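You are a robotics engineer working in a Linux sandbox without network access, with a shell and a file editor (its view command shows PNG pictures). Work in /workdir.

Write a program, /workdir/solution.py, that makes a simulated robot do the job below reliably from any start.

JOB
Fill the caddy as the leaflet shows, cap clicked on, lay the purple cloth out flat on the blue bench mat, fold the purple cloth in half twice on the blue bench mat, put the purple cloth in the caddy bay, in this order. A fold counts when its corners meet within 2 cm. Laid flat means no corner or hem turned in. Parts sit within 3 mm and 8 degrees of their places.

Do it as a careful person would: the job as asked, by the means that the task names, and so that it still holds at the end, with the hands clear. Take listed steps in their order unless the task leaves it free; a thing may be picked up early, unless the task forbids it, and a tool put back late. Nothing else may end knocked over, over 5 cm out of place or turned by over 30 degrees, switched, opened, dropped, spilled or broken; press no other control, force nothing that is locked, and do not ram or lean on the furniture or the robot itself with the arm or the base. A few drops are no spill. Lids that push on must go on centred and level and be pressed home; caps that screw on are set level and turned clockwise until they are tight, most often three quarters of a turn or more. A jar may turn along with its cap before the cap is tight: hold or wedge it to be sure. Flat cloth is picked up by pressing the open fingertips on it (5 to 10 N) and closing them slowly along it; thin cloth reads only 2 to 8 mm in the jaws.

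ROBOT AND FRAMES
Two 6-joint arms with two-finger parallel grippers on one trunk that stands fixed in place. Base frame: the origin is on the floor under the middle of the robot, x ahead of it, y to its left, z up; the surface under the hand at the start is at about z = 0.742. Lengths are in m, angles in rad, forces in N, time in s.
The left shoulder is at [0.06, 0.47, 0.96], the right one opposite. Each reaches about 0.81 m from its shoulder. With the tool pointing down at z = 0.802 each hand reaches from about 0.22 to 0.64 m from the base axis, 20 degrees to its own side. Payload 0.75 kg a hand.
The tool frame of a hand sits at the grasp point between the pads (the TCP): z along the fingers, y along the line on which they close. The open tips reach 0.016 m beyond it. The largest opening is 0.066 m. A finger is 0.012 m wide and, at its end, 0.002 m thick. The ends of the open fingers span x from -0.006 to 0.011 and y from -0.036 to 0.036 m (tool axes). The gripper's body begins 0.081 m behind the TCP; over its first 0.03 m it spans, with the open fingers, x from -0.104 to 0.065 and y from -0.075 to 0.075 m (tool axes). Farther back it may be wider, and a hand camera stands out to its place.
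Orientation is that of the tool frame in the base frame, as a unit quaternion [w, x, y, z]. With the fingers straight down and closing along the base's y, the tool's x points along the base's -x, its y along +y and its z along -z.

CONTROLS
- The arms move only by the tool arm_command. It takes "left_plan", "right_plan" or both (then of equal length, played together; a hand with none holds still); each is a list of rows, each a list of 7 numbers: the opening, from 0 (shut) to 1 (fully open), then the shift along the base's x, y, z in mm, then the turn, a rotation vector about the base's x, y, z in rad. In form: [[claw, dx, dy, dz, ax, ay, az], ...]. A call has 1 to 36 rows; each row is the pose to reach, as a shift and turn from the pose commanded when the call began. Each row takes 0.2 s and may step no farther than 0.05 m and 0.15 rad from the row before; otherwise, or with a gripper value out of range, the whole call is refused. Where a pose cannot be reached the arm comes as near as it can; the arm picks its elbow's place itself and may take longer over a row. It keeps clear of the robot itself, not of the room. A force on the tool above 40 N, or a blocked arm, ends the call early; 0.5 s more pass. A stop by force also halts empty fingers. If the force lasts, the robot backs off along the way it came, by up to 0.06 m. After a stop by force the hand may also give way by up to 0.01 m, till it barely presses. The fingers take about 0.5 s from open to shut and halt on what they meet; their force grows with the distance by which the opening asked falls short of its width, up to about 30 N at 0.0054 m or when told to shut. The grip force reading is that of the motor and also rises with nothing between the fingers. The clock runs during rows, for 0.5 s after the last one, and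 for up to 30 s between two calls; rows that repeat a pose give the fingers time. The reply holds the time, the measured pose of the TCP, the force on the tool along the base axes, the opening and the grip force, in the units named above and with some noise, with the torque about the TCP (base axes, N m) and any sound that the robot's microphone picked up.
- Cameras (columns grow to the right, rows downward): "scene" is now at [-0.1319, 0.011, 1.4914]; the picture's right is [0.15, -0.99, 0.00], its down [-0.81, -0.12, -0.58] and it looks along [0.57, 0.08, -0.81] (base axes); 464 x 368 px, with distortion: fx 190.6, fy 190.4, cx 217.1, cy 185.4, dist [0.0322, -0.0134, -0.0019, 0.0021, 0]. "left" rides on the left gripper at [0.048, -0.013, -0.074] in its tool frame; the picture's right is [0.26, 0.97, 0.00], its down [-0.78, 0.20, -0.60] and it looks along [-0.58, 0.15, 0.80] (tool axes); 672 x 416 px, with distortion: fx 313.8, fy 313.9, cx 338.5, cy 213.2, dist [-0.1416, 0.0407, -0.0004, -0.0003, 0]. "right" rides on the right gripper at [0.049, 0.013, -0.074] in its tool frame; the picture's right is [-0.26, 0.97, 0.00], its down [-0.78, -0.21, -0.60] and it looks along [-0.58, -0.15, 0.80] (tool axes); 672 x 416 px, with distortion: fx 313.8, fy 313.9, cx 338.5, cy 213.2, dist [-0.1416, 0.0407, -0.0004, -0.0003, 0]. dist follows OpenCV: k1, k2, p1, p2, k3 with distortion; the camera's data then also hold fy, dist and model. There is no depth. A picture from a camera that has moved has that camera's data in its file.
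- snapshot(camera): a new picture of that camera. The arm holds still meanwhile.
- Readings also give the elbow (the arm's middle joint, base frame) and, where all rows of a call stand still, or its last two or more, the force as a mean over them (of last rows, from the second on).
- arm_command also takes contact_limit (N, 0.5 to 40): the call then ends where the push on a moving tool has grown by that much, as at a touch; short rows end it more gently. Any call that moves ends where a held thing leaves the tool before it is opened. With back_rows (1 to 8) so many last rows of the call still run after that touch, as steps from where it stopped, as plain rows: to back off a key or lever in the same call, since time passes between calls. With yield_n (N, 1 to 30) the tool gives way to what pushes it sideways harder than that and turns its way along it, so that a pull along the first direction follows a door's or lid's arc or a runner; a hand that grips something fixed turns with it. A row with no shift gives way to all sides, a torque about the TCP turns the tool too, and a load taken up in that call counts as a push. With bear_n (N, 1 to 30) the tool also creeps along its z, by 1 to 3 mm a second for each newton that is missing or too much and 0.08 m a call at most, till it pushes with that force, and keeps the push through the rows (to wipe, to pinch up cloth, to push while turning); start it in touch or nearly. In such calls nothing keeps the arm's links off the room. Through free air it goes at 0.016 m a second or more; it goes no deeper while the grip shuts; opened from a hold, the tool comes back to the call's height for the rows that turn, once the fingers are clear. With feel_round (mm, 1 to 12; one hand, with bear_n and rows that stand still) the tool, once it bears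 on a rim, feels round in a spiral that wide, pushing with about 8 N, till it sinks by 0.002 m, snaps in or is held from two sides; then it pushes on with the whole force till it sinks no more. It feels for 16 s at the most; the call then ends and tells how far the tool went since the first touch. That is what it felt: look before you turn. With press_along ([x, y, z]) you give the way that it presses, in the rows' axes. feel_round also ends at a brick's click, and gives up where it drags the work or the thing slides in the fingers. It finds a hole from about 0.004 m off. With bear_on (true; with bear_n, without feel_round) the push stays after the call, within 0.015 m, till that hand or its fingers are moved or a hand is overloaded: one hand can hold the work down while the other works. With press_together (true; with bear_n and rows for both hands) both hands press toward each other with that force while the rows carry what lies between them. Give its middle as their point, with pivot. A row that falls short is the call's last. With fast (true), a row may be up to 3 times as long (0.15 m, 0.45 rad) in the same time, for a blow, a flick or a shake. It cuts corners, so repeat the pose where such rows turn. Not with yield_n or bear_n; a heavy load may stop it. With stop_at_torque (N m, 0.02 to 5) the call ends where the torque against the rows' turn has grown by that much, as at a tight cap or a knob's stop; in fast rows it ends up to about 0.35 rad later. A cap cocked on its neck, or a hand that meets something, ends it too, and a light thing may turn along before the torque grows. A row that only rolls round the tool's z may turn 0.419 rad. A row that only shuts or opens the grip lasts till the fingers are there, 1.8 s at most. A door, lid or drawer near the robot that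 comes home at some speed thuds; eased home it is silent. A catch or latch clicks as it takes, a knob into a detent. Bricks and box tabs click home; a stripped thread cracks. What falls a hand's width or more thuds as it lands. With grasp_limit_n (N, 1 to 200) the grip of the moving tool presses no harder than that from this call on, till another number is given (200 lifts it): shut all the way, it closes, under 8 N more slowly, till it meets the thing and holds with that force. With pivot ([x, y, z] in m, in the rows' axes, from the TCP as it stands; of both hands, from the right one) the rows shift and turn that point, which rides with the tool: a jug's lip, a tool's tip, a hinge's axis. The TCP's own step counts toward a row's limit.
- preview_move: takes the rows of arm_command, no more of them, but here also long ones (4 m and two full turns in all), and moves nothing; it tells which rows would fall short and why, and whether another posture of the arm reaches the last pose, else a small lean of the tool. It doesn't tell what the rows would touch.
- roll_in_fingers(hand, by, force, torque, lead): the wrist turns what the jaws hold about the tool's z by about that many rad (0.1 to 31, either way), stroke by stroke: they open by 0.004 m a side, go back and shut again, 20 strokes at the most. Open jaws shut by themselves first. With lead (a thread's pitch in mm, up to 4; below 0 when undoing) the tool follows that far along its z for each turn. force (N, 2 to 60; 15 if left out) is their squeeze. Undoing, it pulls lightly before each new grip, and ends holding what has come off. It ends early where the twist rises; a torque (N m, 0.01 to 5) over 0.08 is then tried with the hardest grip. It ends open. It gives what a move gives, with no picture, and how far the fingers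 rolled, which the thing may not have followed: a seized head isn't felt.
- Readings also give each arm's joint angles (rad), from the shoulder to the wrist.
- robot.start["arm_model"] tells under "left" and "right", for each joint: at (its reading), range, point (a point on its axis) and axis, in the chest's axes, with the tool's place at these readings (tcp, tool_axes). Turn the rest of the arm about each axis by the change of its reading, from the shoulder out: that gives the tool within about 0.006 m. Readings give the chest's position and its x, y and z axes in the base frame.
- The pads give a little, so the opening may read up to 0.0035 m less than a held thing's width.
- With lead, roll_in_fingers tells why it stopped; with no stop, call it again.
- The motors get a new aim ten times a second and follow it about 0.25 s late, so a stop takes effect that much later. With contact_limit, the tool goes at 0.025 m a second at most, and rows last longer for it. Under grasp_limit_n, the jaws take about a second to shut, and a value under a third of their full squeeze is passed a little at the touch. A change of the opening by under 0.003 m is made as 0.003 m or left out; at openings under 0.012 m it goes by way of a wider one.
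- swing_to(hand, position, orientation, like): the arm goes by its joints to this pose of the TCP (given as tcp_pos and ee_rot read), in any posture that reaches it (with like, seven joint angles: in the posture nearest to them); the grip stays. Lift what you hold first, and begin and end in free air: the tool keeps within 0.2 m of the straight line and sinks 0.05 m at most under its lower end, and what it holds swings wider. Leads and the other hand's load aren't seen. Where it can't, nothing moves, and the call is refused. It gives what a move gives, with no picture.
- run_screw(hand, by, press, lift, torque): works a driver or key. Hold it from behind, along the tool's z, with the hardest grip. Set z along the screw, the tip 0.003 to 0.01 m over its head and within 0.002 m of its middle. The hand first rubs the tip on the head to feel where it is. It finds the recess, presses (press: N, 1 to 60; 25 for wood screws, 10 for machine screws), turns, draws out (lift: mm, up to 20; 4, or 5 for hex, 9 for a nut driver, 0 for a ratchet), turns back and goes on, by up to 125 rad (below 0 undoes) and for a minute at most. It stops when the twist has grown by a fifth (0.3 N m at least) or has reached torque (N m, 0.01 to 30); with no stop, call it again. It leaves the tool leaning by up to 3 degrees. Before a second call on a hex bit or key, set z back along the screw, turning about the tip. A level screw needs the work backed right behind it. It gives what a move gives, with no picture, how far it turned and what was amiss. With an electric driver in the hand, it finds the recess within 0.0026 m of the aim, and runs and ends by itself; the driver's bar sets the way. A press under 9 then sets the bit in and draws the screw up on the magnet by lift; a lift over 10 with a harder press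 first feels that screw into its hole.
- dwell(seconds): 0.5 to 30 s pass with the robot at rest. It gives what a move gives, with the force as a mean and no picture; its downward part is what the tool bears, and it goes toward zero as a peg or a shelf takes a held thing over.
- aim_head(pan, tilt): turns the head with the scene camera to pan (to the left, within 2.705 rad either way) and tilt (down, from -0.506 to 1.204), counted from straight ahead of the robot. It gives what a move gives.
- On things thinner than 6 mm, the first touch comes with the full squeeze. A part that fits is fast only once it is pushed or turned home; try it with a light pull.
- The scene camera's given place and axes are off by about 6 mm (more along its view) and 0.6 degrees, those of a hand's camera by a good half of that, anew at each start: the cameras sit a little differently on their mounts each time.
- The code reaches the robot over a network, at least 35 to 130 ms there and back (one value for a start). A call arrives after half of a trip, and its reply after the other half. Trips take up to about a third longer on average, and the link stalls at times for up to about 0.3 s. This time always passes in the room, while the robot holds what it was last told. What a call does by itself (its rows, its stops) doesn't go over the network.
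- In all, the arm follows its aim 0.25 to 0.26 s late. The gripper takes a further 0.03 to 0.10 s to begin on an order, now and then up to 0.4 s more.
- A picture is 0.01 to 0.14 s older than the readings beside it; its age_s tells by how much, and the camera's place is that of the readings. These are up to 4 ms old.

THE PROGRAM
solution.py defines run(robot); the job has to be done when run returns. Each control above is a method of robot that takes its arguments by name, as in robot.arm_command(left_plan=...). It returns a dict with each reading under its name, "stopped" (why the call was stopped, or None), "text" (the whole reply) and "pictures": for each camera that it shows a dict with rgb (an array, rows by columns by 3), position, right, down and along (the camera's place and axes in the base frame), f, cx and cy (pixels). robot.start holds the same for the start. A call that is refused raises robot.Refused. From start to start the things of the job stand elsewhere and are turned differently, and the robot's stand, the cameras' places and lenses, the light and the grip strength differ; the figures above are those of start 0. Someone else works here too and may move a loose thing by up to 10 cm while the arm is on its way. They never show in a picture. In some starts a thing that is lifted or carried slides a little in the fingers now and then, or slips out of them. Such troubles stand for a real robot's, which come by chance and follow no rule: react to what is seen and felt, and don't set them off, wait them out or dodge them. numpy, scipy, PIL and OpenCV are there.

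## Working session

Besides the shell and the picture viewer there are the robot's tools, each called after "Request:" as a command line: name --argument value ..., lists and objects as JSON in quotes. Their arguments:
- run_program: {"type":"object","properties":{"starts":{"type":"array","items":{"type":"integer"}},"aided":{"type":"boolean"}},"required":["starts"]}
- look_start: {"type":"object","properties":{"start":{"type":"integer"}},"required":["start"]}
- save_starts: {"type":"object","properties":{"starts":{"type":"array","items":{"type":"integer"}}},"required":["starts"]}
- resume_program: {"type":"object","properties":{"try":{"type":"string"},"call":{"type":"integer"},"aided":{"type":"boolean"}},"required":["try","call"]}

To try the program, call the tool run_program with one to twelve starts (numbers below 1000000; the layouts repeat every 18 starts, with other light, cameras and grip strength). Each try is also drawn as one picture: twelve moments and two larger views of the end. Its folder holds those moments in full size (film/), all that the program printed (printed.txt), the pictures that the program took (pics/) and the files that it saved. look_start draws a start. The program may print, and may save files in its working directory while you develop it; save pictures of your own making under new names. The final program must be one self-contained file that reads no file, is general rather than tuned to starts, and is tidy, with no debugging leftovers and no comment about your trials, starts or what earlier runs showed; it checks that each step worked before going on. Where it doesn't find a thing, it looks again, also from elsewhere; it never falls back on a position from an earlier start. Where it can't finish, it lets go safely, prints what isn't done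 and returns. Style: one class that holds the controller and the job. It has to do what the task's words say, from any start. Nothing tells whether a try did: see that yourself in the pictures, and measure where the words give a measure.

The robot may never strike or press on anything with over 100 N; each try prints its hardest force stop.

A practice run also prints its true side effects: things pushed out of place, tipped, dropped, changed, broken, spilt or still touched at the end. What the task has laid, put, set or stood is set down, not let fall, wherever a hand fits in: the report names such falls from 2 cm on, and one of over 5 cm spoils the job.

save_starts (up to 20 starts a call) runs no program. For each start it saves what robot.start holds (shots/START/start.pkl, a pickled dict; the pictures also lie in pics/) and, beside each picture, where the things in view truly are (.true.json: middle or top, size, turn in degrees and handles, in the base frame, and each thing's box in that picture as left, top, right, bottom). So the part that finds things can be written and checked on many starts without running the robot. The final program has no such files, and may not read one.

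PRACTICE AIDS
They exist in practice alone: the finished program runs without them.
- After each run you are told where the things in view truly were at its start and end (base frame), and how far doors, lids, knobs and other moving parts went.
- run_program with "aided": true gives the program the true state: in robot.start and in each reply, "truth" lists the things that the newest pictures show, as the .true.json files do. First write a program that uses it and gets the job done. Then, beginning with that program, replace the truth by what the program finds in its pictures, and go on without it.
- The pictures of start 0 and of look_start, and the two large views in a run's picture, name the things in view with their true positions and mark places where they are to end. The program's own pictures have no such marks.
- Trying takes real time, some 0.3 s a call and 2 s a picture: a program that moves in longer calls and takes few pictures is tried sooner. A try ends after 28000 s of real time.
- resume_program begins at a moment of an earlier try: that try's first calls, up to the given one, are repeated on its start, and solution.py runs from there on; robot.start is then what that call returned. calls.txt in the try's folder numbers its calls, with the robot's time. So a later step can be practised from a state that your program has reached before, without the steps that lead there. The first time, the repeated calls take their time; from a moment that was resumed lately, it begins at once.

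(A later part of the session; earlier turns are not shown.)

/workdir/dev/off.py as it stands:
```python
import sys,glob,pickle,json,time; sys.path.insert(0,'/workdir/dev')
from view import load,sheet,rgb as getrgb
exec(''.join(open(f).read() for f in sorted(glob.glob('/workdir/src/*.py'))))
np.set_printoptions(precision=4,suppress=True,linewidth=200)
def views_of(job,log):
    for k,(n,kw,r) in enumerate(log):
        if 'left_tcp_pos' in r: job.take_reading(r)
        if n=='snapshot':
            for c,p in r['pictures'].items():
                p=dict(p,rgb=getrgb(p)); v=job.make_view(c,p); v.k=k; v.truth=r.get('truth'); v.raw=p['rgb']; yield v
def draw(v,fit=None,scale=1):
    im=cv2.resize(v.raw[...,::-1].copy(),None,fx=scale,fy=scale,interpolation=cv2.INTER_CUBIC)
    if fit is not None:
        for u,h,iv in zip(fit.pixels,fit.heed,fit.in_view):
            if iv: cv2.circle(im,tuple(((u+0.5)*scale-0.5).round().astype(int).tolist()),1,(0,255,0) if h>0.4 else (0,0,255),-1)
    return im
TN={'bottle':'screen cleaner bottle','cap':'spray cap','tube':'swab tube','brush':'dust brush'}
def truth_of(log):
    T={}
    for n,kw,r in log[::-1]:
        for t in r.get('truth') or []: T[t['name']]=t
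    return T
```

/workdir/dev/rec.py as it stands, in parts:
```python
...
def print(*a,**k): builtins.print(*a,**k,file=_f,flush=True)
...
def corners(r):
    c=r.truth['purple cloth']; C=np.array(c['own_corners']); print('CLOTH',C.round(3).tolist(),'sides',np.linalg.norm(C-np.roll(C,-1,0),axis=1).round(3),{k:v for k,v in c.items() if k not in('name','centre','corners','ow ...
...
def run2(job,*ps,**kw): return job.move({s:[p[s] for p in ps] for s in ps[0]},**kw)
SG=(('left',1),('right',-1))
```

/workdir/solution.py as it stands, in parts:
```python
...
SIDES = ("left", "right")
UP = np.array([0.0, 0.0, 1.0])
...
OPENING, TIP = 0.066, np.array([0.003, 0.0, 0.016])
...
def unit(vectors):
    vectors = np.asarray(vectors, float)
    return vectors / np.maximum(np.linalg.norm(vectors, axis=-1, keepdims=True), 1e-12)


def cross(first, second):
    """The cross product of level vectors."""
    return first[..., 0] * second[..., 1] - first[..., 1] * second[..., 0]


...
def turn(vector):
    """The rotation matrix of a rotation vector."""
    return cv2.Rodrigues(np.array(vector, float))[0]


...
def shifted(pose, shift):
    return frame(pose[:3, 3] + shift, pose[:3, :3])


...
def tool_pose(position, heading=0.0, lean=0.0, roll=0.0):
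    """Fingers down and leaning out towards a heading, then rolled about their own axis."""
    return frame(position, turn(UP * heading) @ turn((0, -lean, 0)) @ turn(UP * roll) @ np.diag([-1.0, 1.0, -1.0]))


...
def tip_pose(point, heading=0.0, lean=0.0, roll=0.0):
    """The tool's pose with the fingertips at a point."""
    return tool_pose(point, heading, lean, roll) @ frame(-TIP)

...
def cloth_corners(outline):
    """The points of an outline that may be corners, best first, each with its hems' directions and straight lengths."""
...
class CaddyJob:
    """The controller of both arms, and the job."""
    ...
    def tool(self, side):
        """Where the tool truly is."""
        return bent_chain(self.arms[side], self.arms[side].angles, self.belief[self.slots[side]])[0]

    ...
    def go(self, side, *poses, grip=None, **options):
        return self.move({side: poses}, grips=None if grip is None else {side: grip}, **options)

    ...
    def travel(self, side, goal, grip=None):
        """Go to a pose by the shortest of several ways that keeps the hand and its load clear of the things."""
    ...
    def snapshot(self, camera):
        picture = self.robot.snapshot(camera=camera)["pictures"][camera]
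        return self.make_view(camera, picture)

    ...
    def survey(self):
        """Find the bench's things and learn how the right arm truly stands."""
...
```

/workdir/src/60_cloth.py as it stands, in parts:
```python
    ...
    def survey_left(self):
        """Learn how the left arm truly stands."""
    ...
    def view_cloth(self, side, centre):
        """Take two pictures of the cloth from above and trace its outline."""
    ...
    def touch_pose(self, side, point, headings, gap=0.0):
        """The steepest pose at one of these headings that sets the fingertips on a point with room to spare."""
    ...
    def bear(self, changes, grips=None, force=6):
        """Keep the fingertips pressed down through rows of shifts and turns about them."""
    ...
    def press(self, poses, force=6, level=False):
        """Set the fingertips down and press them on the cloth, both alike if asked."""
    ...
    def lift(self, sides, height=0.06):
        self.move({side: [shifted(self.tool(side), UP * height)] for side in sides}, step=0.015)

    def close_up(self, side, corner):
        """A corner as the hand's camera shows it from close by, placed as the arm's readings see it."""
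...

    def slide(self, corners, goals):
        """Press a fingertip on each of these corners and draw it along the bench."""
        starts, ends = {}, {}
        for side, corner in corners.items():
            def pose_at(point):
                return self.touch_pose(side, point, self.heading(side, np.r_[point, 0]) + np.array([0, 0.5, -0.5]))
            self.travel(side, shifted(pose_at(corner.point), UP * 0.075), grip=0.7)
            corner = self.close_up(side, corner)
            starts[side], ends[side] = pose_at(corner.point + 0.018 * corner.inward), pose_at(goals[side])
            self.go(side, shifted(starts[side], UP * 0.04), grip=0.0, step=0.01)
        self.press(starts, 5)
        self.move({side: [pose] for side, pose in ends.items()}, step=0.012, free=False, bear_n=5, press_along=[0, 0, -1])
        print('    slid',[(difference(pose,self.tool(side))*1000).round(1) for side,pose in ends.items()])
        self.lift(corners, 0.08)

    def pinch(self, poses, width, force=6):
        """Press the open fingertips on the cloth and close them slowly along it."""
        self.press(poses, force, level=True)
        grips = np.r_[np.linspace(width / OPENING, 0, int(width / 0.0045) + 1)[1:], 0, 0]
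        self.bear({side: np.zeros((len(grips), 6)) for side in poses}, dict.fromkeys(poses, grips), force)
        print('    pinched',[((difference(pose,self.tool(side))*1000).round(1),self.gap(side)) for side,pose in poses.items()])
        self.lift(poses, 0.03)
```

```bash
cd /workdir; cat src/20_vision.py; cat src/50_parts.py
```

```text
# ---------------------------------------------------------------- pictures

def project(view, points, pose=None):
    """The pixels of points; those beside or behind the camera land far outside the picture."""
    pose = view.pose if pose is None else pose
    local = (np.asarray(points, float) - pose[:3, 3]) @ pose[:3, :3]
    flat = local[..., :2] / np.maximum(local[..., 2:], 1e-4)
    flat = flat * np.minimum(1.0, 2.2 / np.maximum(np.linalg.norm(flat, axis=-1, keepdims=True), 1e-9))
    x, y = flat[..., 0], flat[..., 1]
    k1, k2, p1, p2, k3 = view.distortion
    r2 = x * x + y * y
    radial = 1 + r2 * (k1 + r2 * (k2 + r2 * k3))
    bent = np.stack([x * radial + 2 * p1 * x * y + p2 * (r2 + 2 * x * x),
                     y * radial + 2 * p2 * x * y + p1 * (r2 + 2 * y * y)], -1)
    return bent * view.focal + view.centre


def sample(image, pixels):
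    """An image's values between its pixels, zero outside."""
    flat = pixels.reshape(-1, 2).astype(np.float32)
    grid = np.pad(flat, ((0, 256 - len(flat) % 256), (0, 0))).reshape(-1, 256, 2)
    values = cv2.remap(image, grid, None, cv2.INTER_LINEAR, borderValue=0).reshape((-1,) + image.shape[2:])
    return values[:len(flat)].reshape(pixels.shape[:-1] + image.shape[2:])


def ramp(values, low, high):
    return np.clip((values - low) / (high - low), 0, 1)


def colour_maps(rgb):
    """How much each pixel looks like each of the job's colours, from 0 to 1."""
    red, green, blue = np.moveaxis(np.log(rgb + 8), -1, 0)
    value = rgb.max(-1)
    cool, leafy = blue - red, green - (red + blue) / 2
    on_mat = (cool > 0.48) & (np.abs(leafy + 0.025) < 0.095) & (value > 45)
    if on_mat.mean() > 0.01:
        value = value * 118 / np.median(value[on_mat])
    grey = ramp(np.abs(cool), 0.42, 0.28) * ramp(np.abs(leafy), 0.16, 0.09)
    return {
        "mat": ramp(cool, 0.33, 0.48) * ramp(leafy, -0.20, -0.12) * ramp(leafy, 0.14, 0.07) * ramp(value, 30, 45),
        "purple": ramp(leafy, -0.10, -0.18) * ramp(blue - green, 0.15, 0.3) * ramp(red - green, -0.12, -0.02),
        "azure": ramp(cool, 0.6, 0.85) * ramp(leafy, 0.05, 0.13),
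        "green": ramp(leafy, 0.2, 0.35) * ramp(green - blue, 0.1, 0.25),
        "orange": ramp(-cool, 0.55, 0.85) * ramp(green - blue, 0.15, 0.35),
        "light": grey * ramp(value, 65, 95),
        "dark": grey * ramp(value, 105, 80),
    }


def segment(start, end, spacing, trim=0.0):
    """Points along an edge, and its direction at each."""
    start, end = np.array(start, float), np.array(end, float)
    length = np.linalg.norm(end - start)
    shares = np.linspace(trim / length, 1 - trim / length, max(int(length / spacing), 2))
    return start + shares[:, None] * (end - start), np.tile(unit(end - start), (len(shares), 1))


def join_edges(pieces):
    """One outline from (points, directions, colour) pieces; the colour lies on the left of each direction."""
    return SimpleNamespace(points=np.vstack([piece[0] for piece in pieces]),
                           directions=np.vstack([piece[1] for piece in pieces]),
                           colours=np.concatenate([[piece[2]] * len(piece[0]) for piece in pieces]))


def mat_edges():
    return join_edges([(*segment((*start, 0), (*end, 0), 0.015, 0.02), "mat")
                       for start, end, _ in rectangle_sides(-MAT_HALF, MAT_HALF)])


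def caddy_edges(eye):
    """The caddy's outline and that of its foam block, as seen from a point in its frame."""
    pieces = []
    for start, end, outward in rectangle_sides(-CADDY_HALF, CADDY_HALF):
        height = 0.0 if (eye[:2] - start) @ outward > 0 else RIM_HEIGHT
        pieces.append((*segment((*end, height), (*start, height), 0.007, 0.012), "mat"))
    for start, end, outward in rectangle_sides((FOAM_NEAR, -FOAM_SIDE), (FOAM_FAR, FOAM_SIDE)):
        wall = DIVIDER_HEIGHT if outward[0] < 0 else RIM_HEIGHT
        height = wall if (eye[:2] - start) @ outward > 0 else FOAM_HEIGHT
        pieces.append((*segment((*start, height), (*end, height), 0.006, 0.007), "dark"))
    for x, y, radius in SOCKETS.values():
        radial = bearing(np.arange(16) * np.pi / 8)
        pieces.append((radial * radius + (x, y, FOAM_HEIGHT), np.cross(radial, UP), "dark"))
    return join_edges(pieces)


def leaflet_edges():
    left, right = np.array([0, LEAFLET_HALF, 0.002]), np.array([0, -LEAFLET_HALF, 0.002])
    corners = [right, right + LEAFLET_TOP, left + LEAFLET_TOP, left]
    return join_edges([(*segment(right, left, 0.012, 0.01), "mat")]
                      + [(*segment(*corners[index:index + 2], 0.015, 0.01), "light") for index in range(3)])


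def part_edges(name, eye):
    """The rings and flanks of a part that show from a point in its frame."""
    radii, heights, colours = profile_of(name)
    ring = bearing(np.arange(24) * np.pi / 12)
    pieces = [(ring * radius + UP * height, np.cross(UP, ring), colour)
              for radius, height, colour in zip(radii, heights, colours)]
    for index in np.flatnonzero(np.diff(heights) > 0.004):
        ends = slice(index, index + 2)
        taper = (radii[index + 1] - radii[index]) / (heights[index + 1] - heights[index])
        touch = (radii[index] + taper * (eye[2] - heights[index])) / np.hypot(*eye[:2])
        for side in (1, -1) if abs(touch) < 1 else ():
            flank = radii[ends, None] * bearing(np.arctan2(eye[1], eye[0]) + side * np.arccos(touch))
            points, directions = segment(*flank + heights[ends, None] * UP, 0.003, 0.0015)
            pieces.append((points, directions * side, colours[index]))
    edges = join_edges(pieces)
    rays = edges.points[:, None] + unit(eye - edges.points)[:, None] * np.arange(0.001, 0.1, 0.001)[:, None]
    girth = np.interp(rays[..., 2], heights, radii, left=0, right=0)
    shown = np.all(np.linalg.norm(rays[..., :2], axis=-1) > girth - 0.0002, 1)
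    return SimpleNamespace(**{key: values[shown] for key, values in vars(edges).items()})


def finger_edges(gap):
    """The fingers' outline in the tool's frame."""
    corners, pieces = FINGER_EDGE + (0, gap / 2, 0), []
    for side in (1, -1):
        for index, spacing in enumerate((0.002, 0.0025, 0.0025)):
            points, directions = segment(*corners[index:index + 2] * (1, side, 1), spacing, 0.002)
            pieces.append((points, directions * side, "dark"))
    return join_edges(pieces)


def finger_mask(view, mount, gap, margin):
    """1 where a hand camera sees past its own fingers."""
    hidden = np.zeros(view.rgb.shape[:2], np.uint8)
    for side in (1, -1):
        corners = (FINGER_BULK + (0, gap / 2, 0)) * (1, side, 1)
        shares = np.linspace(0, 1, 9)[:, None, None, None]
        points = (corners[:, None] * shares + corners[None] * (1 - shares)).reshape(-1, 3)
        cv2.fillConvexPoly(hidden, cv2.convexHull(project(view, points, mount).astype(np.int32)), 1)
    return 1 - cv2.dilate(hidden, np.ones((2 * margin + 1,) * 2, np.uint8)).astype(np.float32)


def edge_profiles(view, pixels, normals, colours, reach):
    """How strongly the picture shows each edge at offsets along its normal, which points to its colour."""
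    offsets = np.arange(-reach - 2.5, reach + 2.51, 0.5)
    lines = pixels[:, None] + normals[:, None] * offsets[:, None]
    rgb, clear = sample(view.rgb, lines), sample(view.clear, lines)
    step = np.linalg.norm(rgb[:, 6:-4] - rgb[:, 4:-6], axis=-1)
    gate = np.zeros(lines.shape[:2], np.float32)
    for colour in set(colours):
        gate[colours == colour] = sample(view.maps[colour], lines[colours == colour])
    gate[colours == "mat", 10:] *= sample(view.maps["light"], lines)[colours == "mat", :-10]
    return offsets[5:-5], step, gate[:, 10:] * (np.minimum(clear[:, 10:], clear[:, :-10]) > 0.99)


def fit_edges(view, place, colours, spread, noise=1.0):
    """Fit parameters of a known spread so that an outline lies on the picture's edges.

    place(parameters) gives the pixels of the outline's points and of points just ahead of them.
    """
    weights, random = np.linalg.inv(spread), np.random.default_rng(0)
    scale, found = np.linalg.cholesky(spread), np.zeros(len(spread))

    def linearised():
        pixels, ahead = place(found)
        along = unit(ahead - pixels)
        normals = np.c_[along[:, 1], -along[:, 0]]
        return pixels, normals, np.einsum("ni,nij->nj", normals, slopes(lambda x: place(x)[0], found)[1])

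    pixels, normals, gains = linearised()
    in_view = sample(view.clear, pixels) > 0.5
    doubt = np.percentile(np.linalg.norm(gains @ scale, axis=1)[in_view], 80) if in_view.any() else 0.0
    share = 1.0
    while doubt * share > 1.5:
        offsets, step, gate = edge_profiles(view, pixels, normals, colours, np.ceil(3.5 * doubt * share))
        blur = max(doubt * share * 0.3, 1.5)
        votes = np.tanh(gaussian_filter1d(np.tanh(step / 25) ** 2 * gate, blur, axis=1) * blur)
        tries = random.standard_normal((3000, len(found))) @ scale.T * share * random.uniform(0, 1.4, (3000, 1))
        index = np.clip(np.rint((tries @ gains.T - offsets[0]) * 2).astype(int), 0, len(offsets) - 1)
        cost = np.einsum("ni,ij,nj->n", found + tries, weights, found + tries)
        found = found + tries[np.argmax(votes[np.arange(len(pixels)), index].sum(1) - 0.15 * cost)]
        pixels, normals, gains = linearised()
        share *= 0.4
    for reach in (4, 3, 2):
        offsets, step, gate = edge_profiles(view, pixels, normals, colours, reach)
        rows = np.arange(len(pixels))
        peak = np.clip(np.argmax(step * gate * np.exp(-(offsets / reach) ** 2 / 2), 1), 1, len(offsets) - 2)
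        before, top, after = step[rows, peak - 1], step[rows, peak], step[rows, peak + 1]
        misses = offsets[peak] + np.clip((before - after) / np.minimum(before - 2 * top + after, -1e-6), -2, 2) / 4
        trust = ramp(top, 5, 14) * (gate[rows, peak] > 0.4) * (top >= 0.9 * np.maximum(before, after))
        change = np.zeros(len(found))
        for _ in range(6):
            heed = trust / (1 + ((misses - gains @ change) / (0.3 * reach)) ** 2) ** 2
            information = weights + gains.T @ (gains * heed[:, None]) / noise ** 2
            change = np.linalg.solve(information, gains.T @ (heed * misses) / noise ** 2 - weights @ found)
        found = found + change
        pixels, normals, gains = linearised()
    return SimpleNamespace(found=found, spread=np.linalg.inv(information), heed=heed, pixels=pixels,
                           in_view=sample(view.clear, pixels) > 0.5)


def outline_pixels(view, edges, pose, camera=None):
    return (project(view, carry(pose, edges.points), camera),
            project(view, carry(pose, edges.points + 1e-4 * edges.directions), camera))


def ground_grid(low, high, cell, height=BENCH):
    """Points on a level plane; rows go along x, columns along y."""
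    x, y = np.meshgrid(np.arange(low[0], high[0], cell), np.arange(low[1], high[1], cell), indexing="ij")
    return np.stack([x, y, np.full_like(x, height)], -1)


def best_placement(view, patches, yaws, height=BENCH):
    """Where on the bench a pattern of (low, high, {colour: weight}) rectangles fits best."""
    cell = 0.005
    grid = ground_grid((0.1, -0.9), (1.0, 0.7), cell, height)
    pixels = project(view, grid)
    radius = int(max(np.linalg.norm(corner) for patch in patches for corner in patch[:2]) / cell) + 1
    offsets = ground_grid((-radius * cell,) * 2, ((radius + 0.5) * cell,) * 2, cell, 0.0)
    best = (-np.inf, None)
    for yaw in yaws:
        local, score = (offsets @ turn(UP * yaw))[..., :2], 0.0
        for colour in {colour for patch in patches for colour in patch[2]}:
            kernel = sum(weights.get(colour, 0) * np.all((local >= low) & (local <= high), -1)
                         for low, high, weights in patches)
            score = score + cv2.filter2D(sample(view.maps[colour] * view.clear, pixels), -1,
                                         kernel.astype(np.float32), borderType=cv2.BORDER_CONSTANT)
        if score.max() > best[0]:
            best = score.max(), np.r_[grid[np.unravel_index(score.argmax(), score.shape)][:2], yaw]
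    return best[1]



def hide(view, points, margin=2):
    """A copy of a view that does not see through the hull of these points."""
    hidden = np.zeros(view.clear.shape, np.uint8)
    cv2.fillConvexPoly(hidden, cv2.convexHull(project(view, points).astype(np.int32)), 1)
    hidden = cv2.dilate(hidden, np.ones((2 * margin + 1,) * 2, np.uint8))
    return SimpleNamespace(**{**vars(view), "clear": view.clear * (1 - hidden)})


def part_likeness(views, name, feet, axes):
    """How much the pictures look like a part with its foot and axis at each of these places, up to 1."""
    radii, heights, colours = profile_of(name)
    levels = np.linspace(0.004, heights[-1] - 0.004, max(int(heights[-1] / 0.012), 3))
    total, seen = 0.0, 0.0
    for view in views:
        across = unit(np.cross(axes, view.pose[:3, 3] - feet))
        front = np.cross(across, axes)
        top, gap = feet + heights[-1] * axes, 0.005
        probes = [(colours[0], feet + radii[0] * front + [[gap * axes], [-gap * axes]]),
                  (colours[-1], top + [[-gap * axes], [(gap * axes - radii[-1] * front)]])]
        for level in levels:
            radius, centre = np.interp(level, heights, radii), feet + level * axes
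            for side in (across, -across):
                probes.append((colours[np.searchsorted(heights, level) - 1],
                               centre + [[radius * (0.6 * side + 0.8 * front)], [(radius + gap) * side]]))
        for colour, points in probes:
            pixels = project(view, points[:, 0])
            (inside, outside), clear = sample(view.maps[colour], pixels), sample(view.clear, pixels).min(0)
            total, seen = total + clear * inside * (1 - 0.7 * outside), seen + clear
    return total / (seen + 0.3 * len(probes))


def fit_part(view, name, pose, spread):
    """Correct a part's pose by its outline; the spread is along and about its own axes."""
    edges = part_edges(name, carry(np.linalg.inv(pose), view.pose[:3, 3]))
    fit = fit_edges(view, lambda change: outline_pixels(view, edges, pose @ nudge(np.eye(4), np.r_[change, 0])),
                    edges.colours, np.diag(spread) ** 2)
    fit.pose, fit.support = pose @ nudge(np.eye(4), np.r_[fit.found, 0]), fit.heed.sum() / max(fit.in_view.sum(), 40)
    return fit

    # ------------------------------------------------------------ the caddy's parts

    def free_feet(self):
        """The places on the mat where a part can be."""
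        feet = carry(self.landmark("mat"), lattice((*-MAT_HALF, 0), (2 * MAT_HALF[0], 0, 0), (0, 2 * MAT_HALF[1], 0), spacing=0.003))
        on_caddy = np.abs(carry(np.linalg.inv(self.landmark("caddy")), feet)[:, :2]) < CADDY_HALF + 0.005
        on_leaflet = np.abs(carry(np.linalg.inv(self.leaflet), feet)[:, :2] - (LEAFLET_FOOT / 2, 0)) < (LEAFLET_FOOT / 2, LEAFLET_HALF)
        return feet[~on_caddy.all(1) & ~on_leaflet.all(1)]

    def find_parts(self, views, names):
        """Note where the pictures show these parts; returns the names of those found."""
        feet, found = self.free_feet(), []
        for name in [name for name in self.parts if name not in names] + [name for name in PROFILES if name in names]:
            if name in names:
                _, heights, colours = profile_of(name)
                key = next((colour for colour in colours if colour != "light"), "light")
                hints = sum(sample(view.maps[key] * view.clear, project(view, feet + UP * share * heights[-1]))
                            for view in views for share in (0.05, 0.3, 0.6, 0.9))
                likely = feet[hints > 0.5]
                scores = part_likeness(views, name, likely, np.tile(UP, (len(likely), 1)))
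                print('    find',name,scores.max(initial=0).round(2),likely[scores.argmax()] if len(likely) else None)
                if scores.max(initial=0) < 0.55:
                    continue
                self.parts[name] = frame(likely[scores.argmax()])
                found.append(name)
            views = [hide(view, carry(self.parts[name], part_points(name))) for view in views]
        return found

    def seat(self, name):
        """Where a part belongs."""
        if name == "cap":
            return self.parts["bottle"] @ frame(UP * CAP_SEAT)
        return self.landmark("caddy") @ frame((*SOCKETS[name][:2], FLOOR_HEIGHT))

    def plan_grasp(self, name):
        """The handiest grasp of a standing part that leaves the hand room, and the opening for it."""
        radii, heights, _ = profile_of(name)
        gap = 2 * np.interp(GRIP_HEIGHTS[name], heights, radii) + 0.026
        obstacles, points, point = self.obstacles(name), hand_points(gap), carry(self.parts[name], UP * GRIP_HEIGHTS[name])
        options = [(abs(lean - 0.15) + 0.5 * abs(swing), swing, lean)
                   for swing in np.arange(-1.5, 1.6, 0.25) for lean in np.arange(0.0, 1.0, 0.15)]
        best = (0.003, None)
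        for _, swing, lean in sorted(options):
            grasp = tool_pose(point, self.heading("right", point) + swing, lean)
            way = [grasp @ frame(-UP * STAND_OFF), grasp, shifted(grasp, UP * 0.045)]
            room = self.clearance(obstacles, points, way)
            if room > best[0] and self.reaches("right", *way):
                best = room + 0.001, grasp
                if room > 0.011:
                    break
        if best[1] is None:
            raise Trouble(f"no room to grasp the {name}")
        print('    grasp',name,round(best[0],3),round(swing,2),round(lean,2))
        return best[1], gap / OPENING

    def sight(self, name, view):
        """Correct a standing part's place by a near picture; False if it is not where it was."""
        fit = fit_part(view, name, self.parts[name], (0.005, 0.005, 0.001, 0.004, 0.004))
        likeness = part_likeness([view], name, fit.pose[None, :3, 3], fit.pose[None, :3, 2])[0]
        print('    sight',name,(fit.found*1000).round(1),round(fit.support,2),round(likeness,2))
        if fit.support < 0.3 or likeness < 0.4:
            return False
        self.parts[name] = frame((self.tool(view.camera) @ np.linalg.inv(view.tool) @ fit.pose)[:3, 3])
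        return True

    def search(self, name):
        """Look over the mat again for a part."""
        views = []
        self.parts.pop(name, None)
        for pose in self.lookouts():
            self.travel("right", pose, grip=1.0)
            views.append(self.look("right"))
        self.find_parts(views, [part for part in PROFILES if part not in self.seated])
        if name not in self.parts:
            raise Trouble(f"the {name} is not to be seen")

    def pick(self, name):
        """Take a standing part and lift it off the mat."""
        for _ in range(6):
            if name not in self.parts:
                self.search(name)
            grasp, opening = self.plan_grasp(name)
            planned = self.parts[name][:3, 3]
            self.travel("right", grasp @ frame(-UP * STAND_OFF), grip=opening)
            view = self.look("right")
            if not self.sight(name, view):
                if not self.find_parts([view], [name]):
                    self.search(name)
                continue
            shift = self.parts[name][:3, 3] - planned
            if np.linalg.norm(shift) > 0.012:
                continue
            grasp = shifted(grasp, shift)
            self.go("right", grasp @ frame(-UP * STAND_OFF * 0.7), grasp, step=0.015)
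            if self.sight(name, self.look("right")):
                self.trim("right", np.zeros(3), self.parts[name][:3, 3])
                self.set_grip("right", 0.0)
                if self.gap("right") > opening * OPENING - 0.032:
                    self.held = name, np.linalg.inv(self.tool("right")) @ self.parts[name]
                    self.go("right", shifted(self.tool("right"), UP * 0.045), step=0.015)
                    return
                self.set_grip("right", opening)
            self.go("right", self.tool("right") @ frame(-UP * STAND_OFF), step=0.02)
        raise Trouble(f"could not take the {name}")

    def sight_held(self, view):
        """Correct how the held part sits in the fingers."""
        name, in_hand = self.held
        across = carry(frame(axes=in_hand[:3, :3].T), (0, 1, 0))
        in_hand = in_hand @ frame(axes=turn(UP * np.arctan2(-across[0], across[1]))) @ frame(UP * 0)
        fit = fit_part(view, name, view.tool @ in_hand, (0.003, 0.001, 0.003, 0.015, 0.04))
        print('    held',name,(fit.found*1000).round(1),round(fit.support,2),fit.in_view.sum())
        self.held = name, np.linalg.inv(view.tool) @ fit.pose

    def pose_to_hold(self, foot, heading):
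        """The tool's pose, at a heading, that holds the part upright with its foot at a point."""
        in_hand = self.held[1]
        up = in_hand[:3, 2]
        across = unit(np.array([0, 1, 0]) - up[1] * up)
        return frame(foot, turn(UP * heading)) @ np.linalg.inv(frame(in_hand[:3, 3], np.c_[np.cross(across, up), across, up]))

    def plan_fitting(self, name, seat, lift):
        """The heading at which the hand has most room to put the held part on its seat."""
        obstacles, points = self.obstacles(name, "bottle" if name == "cap" else name), hand_points(self.gap("right") + 0.012)
        natural, best = self.heading("right", seat), (-np.inf, None)
        for swing in sorted(np.arange(-1.5, 1.6, 0.25), key=abs):
            way = [self.pose_to_hold(seat + UP * height, natural + swing) for height in (lift + 0.02, 0)]
            room = self.clearance(obstacles, points, way)
            if room > best[0] and self.reaches("right", *way):
                best = room + 0.001, natural + swing
                if room > 0.011:
                    break
        if best[1] is None:
            raise Trouble(f"the place of the {name} is out of reach")
        print('    fitting',name,round(best[0],3),round(swing,2))
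        return best[1]

    def foot(self):
        """Where the held part's foot is."""
        return (self.tool("right") @ self.held[1])[:3, 3]

    def aim(self, name):
        """Look at the held part and its seat; returns the seat's point as the arm's readings place it."""
        view = self.look("right")
        self.sight_held(view)
        if name == "cap":
            self.sight("bottle", hide(view, carry(view.tool @ self.held[1], part_points("cap")), 4))
            return self.seat(name)[:3, 3]
        return (self.tool("right") @ np.linalg.inv(view.tool) @ self.seat(name))[:3, 3]

    def fit_in(self, name):
        """Put the held part into its socket, or the cap onto the bottle."""
        seat = self.seat(name)[:3, 3]
        mouth = 0.0125 if name == "cap" else FOAM_HEIGHT - FLOOR_HEIGHT
        heading = self.plan_fitting(name, seat, mouth)
        self.travel("right", self.pose_to_hold(seat + UP * (mouth + 0.035), heading))
        for height in (0.016, 0.004):
            seat = self.aim(name)
            self.go("right", self.pose_to_hold(seat + UP * (mouth + height), heading), step=0.008)
            print('    off',((self.foot()-seat-UP*mouth)*1000).round(1))
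        seat = self.aim(name)
        self.trim("right", self.held[1][:3, 3], seat)
        print('    trimmed',((self.foot()-seat-UP*mouth)*1000).round(1))
        self.go("right", shifted(self.tool("right"), (seat + UP * (mouth - 0.008) - self.foot()) * UP), step=0.004, free=False)
        print('    entered',((self.foot()-seat-UP*mouth)*1000).round(1))
        if self.foot()[2] > seat[2] + mouth - 0.003:
            self.send({"right": [self.arms["right"].command] * 2}, bear_n=8, feel_round=4, press_along=[0, 0, -1])
            print('    felt',((self.foot()-seat-UP*mouth)*1000).round(1))
        self.go("right", shifted(self.tool("right"), seat - UP * 0.004 - self.foot()), step=0.008, free=False)
        print('    down',((self.foot()-seat)*1000).round(1))
        if name == "cap":
            self.send({"right": [self.arms["right"].command] * 10}, bear_n=20, press_along=[0, 0, -1])
            print('    pressed',((self.foot()-seat)*1000).round(1))
            self.go("right", self.tool("right"), free=False)
        self.aim(name)
        self.parts[name], self.held = frame(self.foot()), None
        self.seated.append(name)
        self.set_grip("right", (self.gap("right") + 0.014) / OPENING)
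        self.go("right", shifted(self.tool("right"), UP * 0.07), step=0.02)
        self.sight(name, self.look("right"))
```

```bash
cd /workdir; grep -v 'snapshot\|    look' runs/015_start11/log.txt | tail -32 | cut -c1-330; cat dev/view.py dev/c1.py dev/c3.py dev/lay.py; ls runs/015_start11 runs/015_start11/film
```

```text
  #30 t=53.3 arm_command l n=6 p=[0.4041, 0.3504, 0.7575] F=[-4.9, 1.1, 9.3] gap=0.0 gf=23.0 {'bear_n': 5, 'press_along': [0, 0, -1]} w=3.4 
    pressed [array([ 1.9,  0.3, -3.2, -0.1, -2.2,  3.9])]
  #31 t=58.7 arm_command l n=36 p=[0.3899, 0.1337, 0.7595] F=[0.6, -1.1, 4.1] gap=0.0 gf=22.4 {'bear_n': 5, 'press_along': [0, 0, -1]} w=13.0 stops so far: 1, the hardest at 46 N | stopped in row 22 (left hand): the force on the tool passed its limit at 46 N (the readings are from after the stop); the commanded pose is now the m
    slid [array([ 19.2, 256.4,  -1.8, 175.2, 179.3, 398.5])]
  #32 t=61.1 arm_command l n=8 p=[0.3897, 0.1347, 0.8368] F=[-1.0, 0.8, -1.8] gap=0.0 gf=22.3  w=2.0 stops so far: 1, the hardest at 46 N
    travel 1 0.03 0.025
  #33 t=63.5 arm_command l n=8 p=[0.3864, 0.0981, 1.051] F=[-4.0, 5.0, -3.2] gap=0.066 gf=0.1  w=2.1 stops so far: 1, the hardest at 46 N
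    travel 1 0.03 0.025
  #35 t=66.5 arm_command l n=10 p=[0.3366, 0.0412, 1.0541] F=[-1.8, 3.6, -2.4] gap=0.066 gf=0.1  w=2.3 stops so far: 1, the hardest at 46 N
CLOTH [[0.539, 0.462, 0.741], [0.459, 0.459, 0.741], [0.387, 0.242, 0.741], [0.611, 0.397, 0.741]] sides [0.08  0.229 0.272 0.097] {'top_z': 0.786, 'lies_open': 0.39}
   corner [0.606  0.3948] off [-5. -2.] score 0.95 runs [0.08  0.084] rank 0
   corner [0.3842 0.2385] off [-3. -4.] score 0.65 runs [0.04  0.112] rank 1
    travel 1 0.03 0.025
  #37 t=70.7 arm_command l n=15 p=[0.6071, 0.3904, 0.8327] F=[-7.0, 0.7, -0.6] gap=0.046 gf=0.1  w=3.2 stops so far: 1, the hardest at 46 N
    close [array([-0.8,  3.7])]
  #39 t=72.8 arm_command l n=6 p=[0.5952, 0.3895, 0.7964] F=[3.1, -0.3, -0.4] gap=0.0 gf=22.7  w=1.5 stops so far: 1, the hardest at 46 N
Traceback (most recent call last):
  File "solution.py", line 1147, in run
    try: main(r)
         ~~~~^^^
  File "solution.py", line 1214, in main
    job.slide({'left':near(o,C[3]),'right':near(o,C[2])},{s:np.array([x0+0.26,cy+sg*0.15]) for s,sg in SG})
    ~~~~~~~~~^^^^^^^^^^^^^^^^^^^^^^^^^^^^^^^^^^^^^^^^^^^^^^^^^^^^^^^^^^^^^^^^^^^^^^^^^^^^^^^^^^^^^^^^^^^^^^
  File "solution.py", line 1101, in slide
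    self.travel(side, shifted(pose_at(corner.point), UP * 0.075), grip=0.7)
                              ~~~~~~~^^^^^^^^^^^^^^
  File "solution.py", line 1100, in pose_at
    return self.touch_pose(side, point, self.heading(side, np.r_[point, 0]) + np.array([0, 0.5, -0.5]))
           ~~~~~~~~~~~~~~~^^^^^^^^^^^^^^^^^^^^^^^^^^^^^^^^^^^^^^^^^^^^^^^^^^^^^^^^^^^^^^^^^^^^^^^^^^^^^
  File "solution.py", line 1058, in touch_pose
    raise Trouble("the cloth is out of reach")
<run_path>.Trouble: the cloth is out of reach
import sys,pickle,cv2,numpy as np,glob
def load(run,start='*'):
    d=sorted(glob.glob(f'/workdir/runs/{int(run):03d}_start{start}'))[0]
    return pickle.load(open(d+'/log.pkl','rb'))
def rgb(p):
    a=p['rgb']
    if isinstance(a,bytes): a=cv2.imdecode(np.frombuffer(a,np.uint8),1)[:,:,::-1].copy()
    return a
def sheet(ims,cols,out,w=None):
    H=max(i.shape[0] for i in ims);W=max(i.shape[1] for i in ims)
    rows=(len(ims)+cols-1)//cols
    S=np.zeros((rows*H,cols*W,3),np.uint8)
    for k,i in enumerate(ims):
        S[k//cols*H:k//cols*H+i.shape[0],k%cols*W:k%cols*W+i.shape[1]]=i
    if w: S=cv2.resize(S,None,fx=w/S.shape[1],fy=w/S.shape[1],interpolation=cv2.INTER_AREA if w<S.shape[1] else cv2.INTER_CUBIC)
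    cv2.imwrite(out,S)
if __name__=='__main__':
    log=load(*sys.argv[1].split(':')); sel=sys.argv[2] if len(sys.argv)>2 else 'all'
    cols=int(sys.argv[3]) if len(sys.argv)>3 else 4
    w=int(sys.argv[4]) if len(sys.argv)>4 else 1800
    ims=[]
    for k,(n,kw,r) in enumerate(log):
        if k==0: continue
        for c,p in r.get('pictures',{}).items():
            ok=sel=='all' or sel==c
            for part in sel.split(','):
                if part[0].isdigit():
                    a=part.split('-'); ok|=int(a[0])<=k<=int(a[-1])
            if not ok: continue
            im=rgb(p)[:,:,::-1].copy()
            if c!='scene': im=cv2.rotate(im,cv2.ROTATE_180)
            else: im=cv2.resize(im[20:260,40:428],(672,416),interpolation=cv2.INTER_CUBIC)
            cv2.putText(im,f'{k} {c}',(5,25),0,0.9,(0,255,255),2)
            ims.append(im)
    sheet(ims,cols,'/workdir/pics/a.png',w)
from off import *
def job_at(log,k):
    job=CaddyJob.__new__(CaddyJob); job.__dict__.update(pickle.loads(log[k][2]['state'])); job.reading=log[k][2]; return job
def reg_views(log,ks):
    out=[]
    for k in ks:
        job=job_at(log,k)
        j=k
        while 'left_tcp_pos' not in log[j][2]: j-=1
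        job.take_reading(log[j][2])
        c,p=next(iter(log[k][2]['pictures'].items())); p=dict(p,rgb=getrgb(p)); v=job.make_view(c,p); v.raw=p['rgb']; v.k=k
        if c!='scene': job.register(v)
        out.append(v)
    return out
def ortho(v,low,high,cell=0.001,z=BENCH):
    g=ground_grid(low,high,cell,z); im=sample(v.raw.astype(np.float32),project(v,g))*(0.5+0.5*sample(v.clear,project(v,g)))[...,None]
    return np.ascontiguousarray(im[::-1,::-1,::-1]).astype(np.uint8)
def mark(im,low,high,pts,cell=0.001,col=(0,255,255)):
    for i,p in enumerate(pts):
        u=(int((high[1]-p[1])/cell),int((high[0]-p[0])/cell)); cv2.circle(im,u,3,col,1); cv2.putText(im,str(i),(u[0]+4,u[1]-4),0,0.45,col,1)
def cloth_truth(log,k): return next(t for t in log[k][2]['truth'] if t['name']=='purple cloth')
if __name__=='__main__':
    ims=[]
    for spec in sys.argv[1:]:
        run,st,ks=spec.split(':'); log=load(run,st)
        for v in reg_views(log,[int(k) for k in ks.split(',')]):
            t=cloth_truth(log,v.k); c=np.array(t['centre'][:2]); low,high=c-0.2,c+0.2
            im=ortho(v,low,high,0.0009); im=np.clip(im*1.3,0,255).astype(np.uint8); mark(im,low,high,t['own_corners'],0.0009); cv2.putText(im,f'{st}:{v.k}',(5,20),0,0.6,(0,255,255),2); ims.append(im)
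    sheet(ims,4,'/workdir/pics/a.png')
from c1 import *
ims=[]
for spec in sys.argv[1:]:
    run,st,kss=spec.split(':'); log=load(run,st)
    for ks in kss.split(','):
        V=reg_views(log,[int(k) for k in ks.split('+')]); v=V[0]
        t=cloth_truth(log,v.k); C=np.array(t['own_corners']); c=(C[:,:2].max(0)+C[:,:2].min(0))/2; low,high=c-0.2,c+0.2; cell=0.0009
        im=np.max([ortho(x,low,high,cell) for x in V],0); im=np.clip(im*1.3,0,255).astype(np.uint8); mark(im,low,high,C,cell)
        cv2.putText(im,f'{st}:{ks} open {t["lies_open"]}',(5,20),0,0.6,(0,255,255),2)
        o=cloth_outline(V); px=lambda p:(int((high[1]-p[1])/cell),int((high[0]-p[0])/cell))
        if o is not None:
            for p,s in zip(o.points[::2],o.seen[::2]): cv2.circle(im,px(p),0,(0,255,0) if s else (0,0,255),-1)
            for k in cloth_corners(o):
                for h,r in zip(k.hems,k.runs): cv2.line(im,px(k.point),px(k.point+h*min(r,0.06)),(255,255,255),1)
                cv2.putText(im,f'{k.score:.2f}',px(k.point-0.012*k.inward),0,0.45,(0,0,255),1)
            cv2.putText(im,f'area {o.area/0.09:.2f}',(5,40),0,0.5,(0,255,255),1)
        ims.append(im)
sheet(ims,4,'/workdir/pics/a.png')
import json,glob,numpy as np
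np.set_printoptions(precision=3,suppress=True,linewidth=250)
for s in range(18):
    T={}
    for f in glob.glob(f'/workdir/shots/{s}/pics/*.true.json'):
        for t in json.load(open(f))['things']: T[t['name']]=t
    m=T['blue bench mat']['top']; c=T['purple cloth']
    L=[t for n,t in T.items() if 'leaf' in n or 'instr' in n]
    print(s,'mat',m[:2],'leaf',[(t['centre'][:2],t['yaw']) for t in L],'corners',np.array(c['own_corners']).round(2).tolist())
print(T.keys())
runs/015_start11:
calls.txt
film
film.png
log.pkl
log.txt
pics
printed.txt
solution.py

runs/015_start11/film:
00_0s.png
01_4s.png
02_11s.png
03_16s.png
04_25s.png
05_30s.png
06_44s.png
07_50s.png
08_59s.png
09_67s.png
10_73s.png
11_73s.png
```

View /workdir/runs/015_start11/film.png

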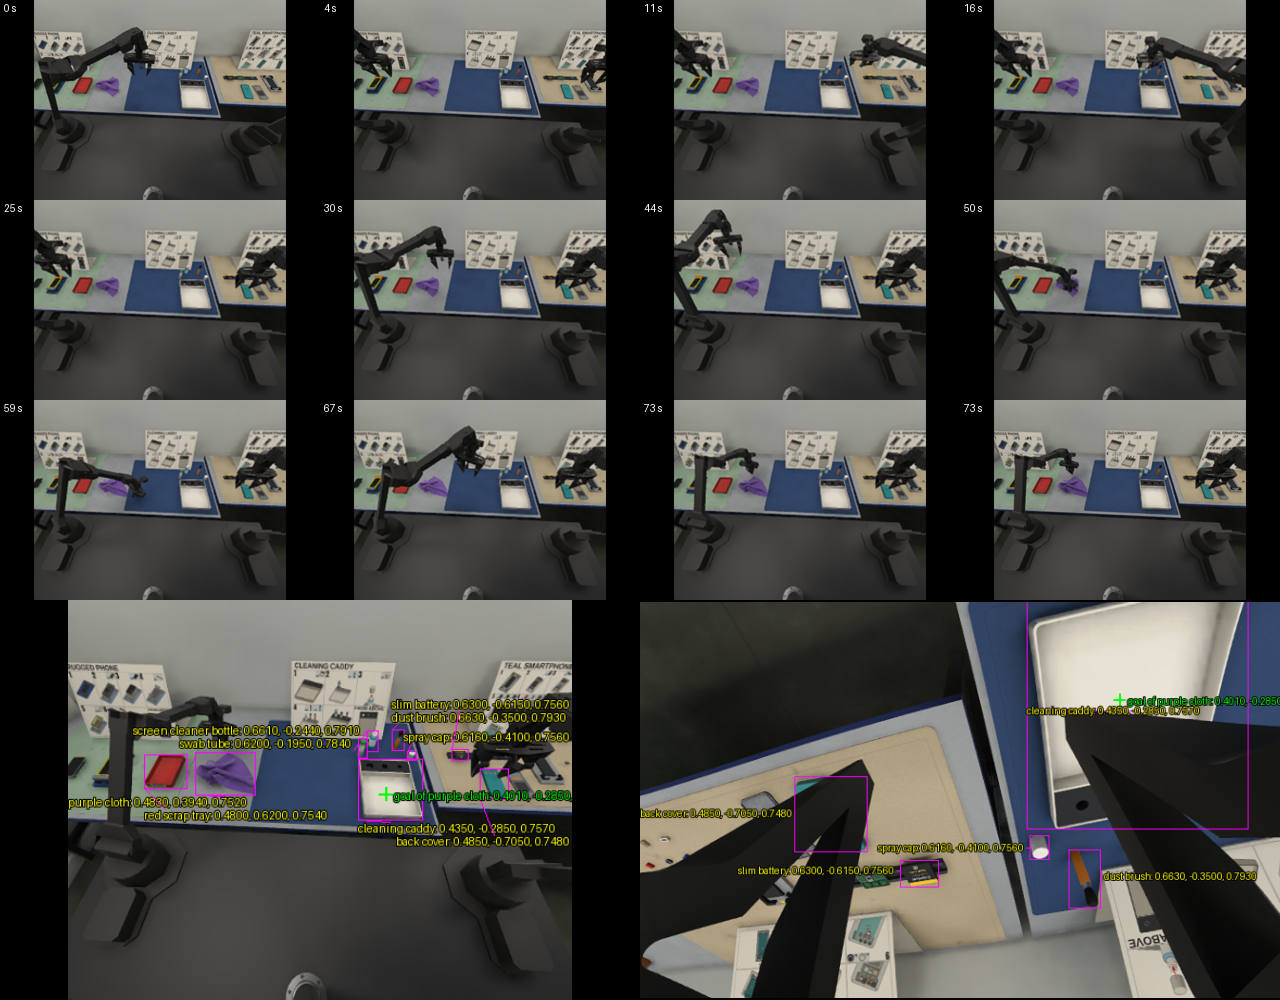

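```bash
cd /workdir; python3 dev/lay.py; cat shots/0/pics/000_scene.true.json | head -c 5000
```

```text
0 mat [0.555, -0.1] leaf [] corners [[0.5, 0.35, 0.74], [0.42, 0.32, 0.74], [0.39, 0.19, 0.75], [0.58, 0.31, 0.74]]
1 mat [0.455, -0.15] leaf [] corners [[0.45, 0.38, 0.75], [0.41, 0.32, 0.74], [0.44, 0.2, 0.74], [0.53, 0.37, 0.74]]
2 mat [0.455, -0.15] leaf [([0.657, -0.084], -105.0)] corners [[0.43, 0.41, 0.75], [0.35, 0.38, 0.74], [0.28, 0.27, 0.74], [0.48, 0.32, 0.74]]
3 mat [0.505, -0.2] leaf [] corners [[0.4, 0.28, 0.74], [0.35, 0.21, 0.74], [0.39, 0.09, 0.75], [0.49, 0.28, 0.74]]
4 mat [0.455, -0.15] leaf [([0.646, -0.018], -89.0)] corners [[0.42, 0.34, 0.75], [0.36, 0.26, 0.74], [0.35, 0.15, 0.74], [0.49, 0.29, 0.74]]
5 mat [0.555, -0.25] leaf [] corners [[0.46, 0.25, 0.74], [0.41, 0.18, 0.74], [0.44, 0.06, 0.74], [0.54, 0.26, 0.74]]
6 mat [0.455, -0.25] leaf [([0.649, -0.087], -100.0)] corners [[0.44, 0.35, 0.75], [0.39, 0.27, 0.74], [0.42, 0.14, 0.74], [0.52, 0.32, 0.74]]
7 mat [0.455, -0.15] leaf [([0.688, -0.062], -93.0)] corners [[0.4, 0.34, 0.74], [0.32, 0.29, 0.74], [0.3, 0.17, 0.75], [0.48, 0.29, 0.74]]
8 mat [0.455, -0.2] leaf [([0.678, -0.149], -90.0)] corners [[0.43, 0.34, 0.74], [0.38, 0.27, 0.74], [0.33, 0.16, 0.74], [0.52, 0.3, 0.74]]
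9 mat [0.455, -0.15] leaf [([0.72, -0.133], -91.0)] corners [[0.41, 0.37, 0.74], [0.34, 0.3, 0.74], [0.34, 0.18, 0.74], [0.49, 0.32, 0.74]]
10 mat [0.555, -0.15] leaf [] corners [[0.51, 0.41, 0.74], [0.46, 0.35, 0.74], [0.48, 0.2, 0.74], [0.6, 0.38, 0.74]]
11 mat [0.555, -0.1] leaf [] corners [[0.55, 0.48, 0.75], [0.46, 0.47, 0.74], [0.38, 0.35, 0.74], [0.6, 0.41, 0.74]]
12 mat [0.455, -0.1] leaf [] corners [[0.42, 0.46, 0.74], [0.38, 0.39, 0.74], [0.4, 0.27, 0.76], [0.53, 0.43, 0.74]]
13 mat [0.455, -0.25] leaf [([0.637, -0.143], -96.0)] corners [[0.37, 0.21, 0.74], [0.29, 0.17, 0.74], [0.26, 0.06, 0.75], [0.45, 0.16, 0.74]]
14 mat [0.455, -0.15] leaf [([0.581, -0.005], -87.0)] corners [[0.41, 0.31, 0.75], [0.34, 0.27, 0.74], [0.28, 0.14, 0.74], [0.49, 0.25, 0.74]]
15 mat [0.455, -0.15] leaf [] corners [[0.43, 0.39, 0.74], [0.35, 0.32, 0.74], [0.34, 0.21, 0.74], [0.51, 0.33, 0.75]]
16 mat [0.555, -0.1] leaf [([0.744, 0.037], -103.0)] corners [[0.51, 0.47, 0.75], [0.45, 0.4, 0.74], [0.45, 0.27, 0.75], [0.61, 0.42, 0.74]]
17 mat [0.505, -0.2] leaf [([0.742, -0.181], -90.0)] corners [[0.43, 0.37, 0.74], [0.36, 0.31, 0.74], [0.33, 0.2, 0.75], [0.51, 0.32, 0.74]]
dict_keys(['screen cleaner bottle', 'swab tube', 'dust brush', 'spray cap', 'purple cloth', 'blue bench mat', 'caddy bay', 'cleaning caddy', 'leaflet'])
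{"time_s": 0.0, "things": [{"name": "screen cleaner bottle", "centre": [0.642, -0.187, 0.791], "size": [0.03, 0.03, 0.098], "yaw": -162.0, "tilt": 0, "foot_top_z": [0.742, 0.84], "box": [272, 142, 281, 157]}, {"name": "swab tube", "centre": [0.524, -0.137, 0.784], "size": [0.024, 0.024, 0.084], "yaw": 7.0, "tilt": 0, "foot_top_z": [0.742, 0.826], "box": [263, 157, 272, 172]}, {"name": "dust brush", "centre": [0.622, -0.36, 0.793], "size": [0.018, 0.018, 0.103], "yaw": -84.0, "tilt": 0, "foot_top_z": [0.742, 0.845], "box": [307, 145, 319, 162]}, {"name": "spray cap", "centre": [0.526, -0.056, 0.756], "size": [0.025, 0.025, 0.028], "yaw": 154.0, "tilt": 0, "foot_top_z": [0.742, 0.77], "box": [247, 163, 253, 170]}, {"name": "purple cloth", "centre": [0.463, 0.302, 0.757], "corners": [[0.394, 0.194, 0.751], [0.451, 0.177, 0.755], [0.58, 0.312, 0.741], [0.442, 0.393, 0.753]], "top_z": 0.8, "own_corners": [[0.501, 0.352, 0.741], [0.418, 0.321, 0.741], [0.394, 0.194, 0.751], [0.58, 0.312, 0.741]], "lies_open": 0.27, "box": [159, 153, 202, 182]}, {"name": "blue bench mat", "top": [0.555, -0.1, 0.742], "size": [0.68, 0.58], "yaw": -90.0}, {"name": "caddy bay", "top": [0.401, -0.285, 0.746], "size": [0.194, 0.194], "yaw": -90.0}, {"name": "cleaning caddy", "centre": [0.435, -0.285, 0.757], "size": [0.2, 0.27, 0.03], "yaw": -90.0, "tilt": 0, "foot_top_z": [0.742, 0.772], "box": [275, 161, 328, 216]}]}
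```

```bash
cd /workdir; python3 - <<'E'
s=open('src/60_cloth.py').read()
a=s.index('    def slide(self'); b=s.index('    def pinch(self')
s=s[:a]+s[b:]
s+='''
    def spread(self, poses, shifts, width, force=3):
        """Set pinched cloth down and open the fingers slowly along it, so that the ridge lies flat again."""
        self.press(poses, force, level=True)
        shares = np.linspace(0, 1, int(width / 0.0045) + 2)[1:]
        self.bear({side: np.outer(shares, np.r_[shifts[side], np.zeros(4)]) for side in poses},
                  dict.fromkeys(poses, shares * width / OPENING), force)
        self.lift(poses, 0.07)
'''
open('src/60_cloth.py','w').write(s)
E
cat > dev/cl.py <<'E'
def near(outline,p):
    cs=cloth_corners(outline); c=min(cs,key=lambda c:np.linalg.norm(c.point-p[:2]))
    print('   corner',c.point,'off',((c.point-p[:2])*1000).round(0),'score',round(c.score,2),'runs',c.runs,'rank',[x is c for x in cs].index(True))
    if np.linalg.norm(c.point-p[:2])>0.03:
        q=outline.points[np.argmin(np.linalg.norm(outline.points-p[:2],axis=1))]; i=unit(outline.centre-q)
        R=turn(UP*np.pi/4)[:2,:2]; c=SimpleNamespace(point=q,inward=i,hems=np.array([R.T@i,R@i]))
    return c
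def ang(v): return np.arctan2(v[1],v[0])
def drag(job,r,c,goal,hg,s='left',w=0.048):
    def pose_for(c): return job.touch_pose(s,c.point+c.inward*0.04,[ang(-c.inward)],w)
    job.travel(s,shifted(pose_for(c),UP*0.07),grip=w/OPENING)
    job.pinch({s:pose_for(job.close_up(s,c))},w); job.snapshot(s)
    end=job.touch_pose(s,goal,[hg],w)
    job.go(s,shifted(job.tool(s),UP*0.03),shifted(end,UP*0.04),step=0.02); job.snapshot(s)
    job.spread({s:end},{s:np.zeros(2)},w+0.004)
def hang(job,r,o,C,cy,x0,w=0.048):
    poses={}
    for s,k,h in (('right',2,1),('left',3,0)):
        c=near(o,C[k])
        def pose_for(c):
            B,A=c.hems[h],c.hems[1-h]; A=np.array([-B[1],B[0]])*np.sign(cross(B,c.inward))
            return job.touch_pose(s,c.point+B*(0.008+w/2)+A*0.012,[np.arctan2(A[1],A[0])],w)
        job.travel(s,shifted(pose_for(c),UP*0.07),grip=w/OPENING)
        poses[s]=pose_for(job.close_up(s,c))
    job.pinch(poses,w)
    for s in SIDES: job.snapshot(s)
    half=0.136
    def both(x,z,lean=0.0): return {s:tip_pose((x,cy+sg*half,z),-sg*np.pi/2,lean) for s,sg in SG}
    xe=x0+0.3-0.056-0.01
    job.lift(SIDES,0.05)
    run2(job,both(x0+0.1,0.98,0.2),both(x0-0.03,1.04,0.2),step=0.03); job.snapshot('scene'); corners(r)
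    end={s:job.touch_pose(s,(xe+0.03,cy+sg*half),[-sg*np.pi/2],w) for s,sg in SG}; end={s:shifted(p,(-0.03,0,0)) for s,p in end.items()}
    run2(job,both(x0-0.03,1.0,0.2),{s:shifted(p,(-0.01,0,0.03)) for s,p in end.items()},step=0.02); job.snapshot('scene'); corners(r)
    job.spread(end,{s:np.array([0.04,sg*0.006]) for s,sg in SG},w)
def place(job):
    mat=job.belief[30:32]; return np.clip(0,mat[1]+0.09,mat[1]+0.18), mat[0]-0.29+0.008
E
cat > dev/mk.sh <<'E'
#!/bin/sh
cd /workdir; cat src/*.py dev/rec.py dev/cl.py dev/$1.py > solution.py; python3 -m py_compile solution.py && echo built
E
cat > dev/e10.py <<'E'
def main(r):
    job=CaddyJob(r); r.job=job
    job.survey(); job.travel('right',tool_pose((0.3,-0.45,1.0))); job.survey_left()
    cy,x0=place(job)
    o=job.view_cloth('left',r.truth['purple cloth']['centre'][:2]); C=corners(r)
    drag(job,r,near(o,C[2]),np.array([x0+0.10,max(cy-0.04,-0.07)]),-1.35)
    o=job.view_cloth('left',(x0+0.15,cy+0.08)); C=corners(r)
    hang(job,r,o,C,cy,x0)
    job.travel('right',tool_pose((0.3,-0.45,1.0)))
    o=job.view_cloth('left',(x0+0.15,cy)); C=corners(r)
E
dev/mk.sh e10
```

```text
built
```

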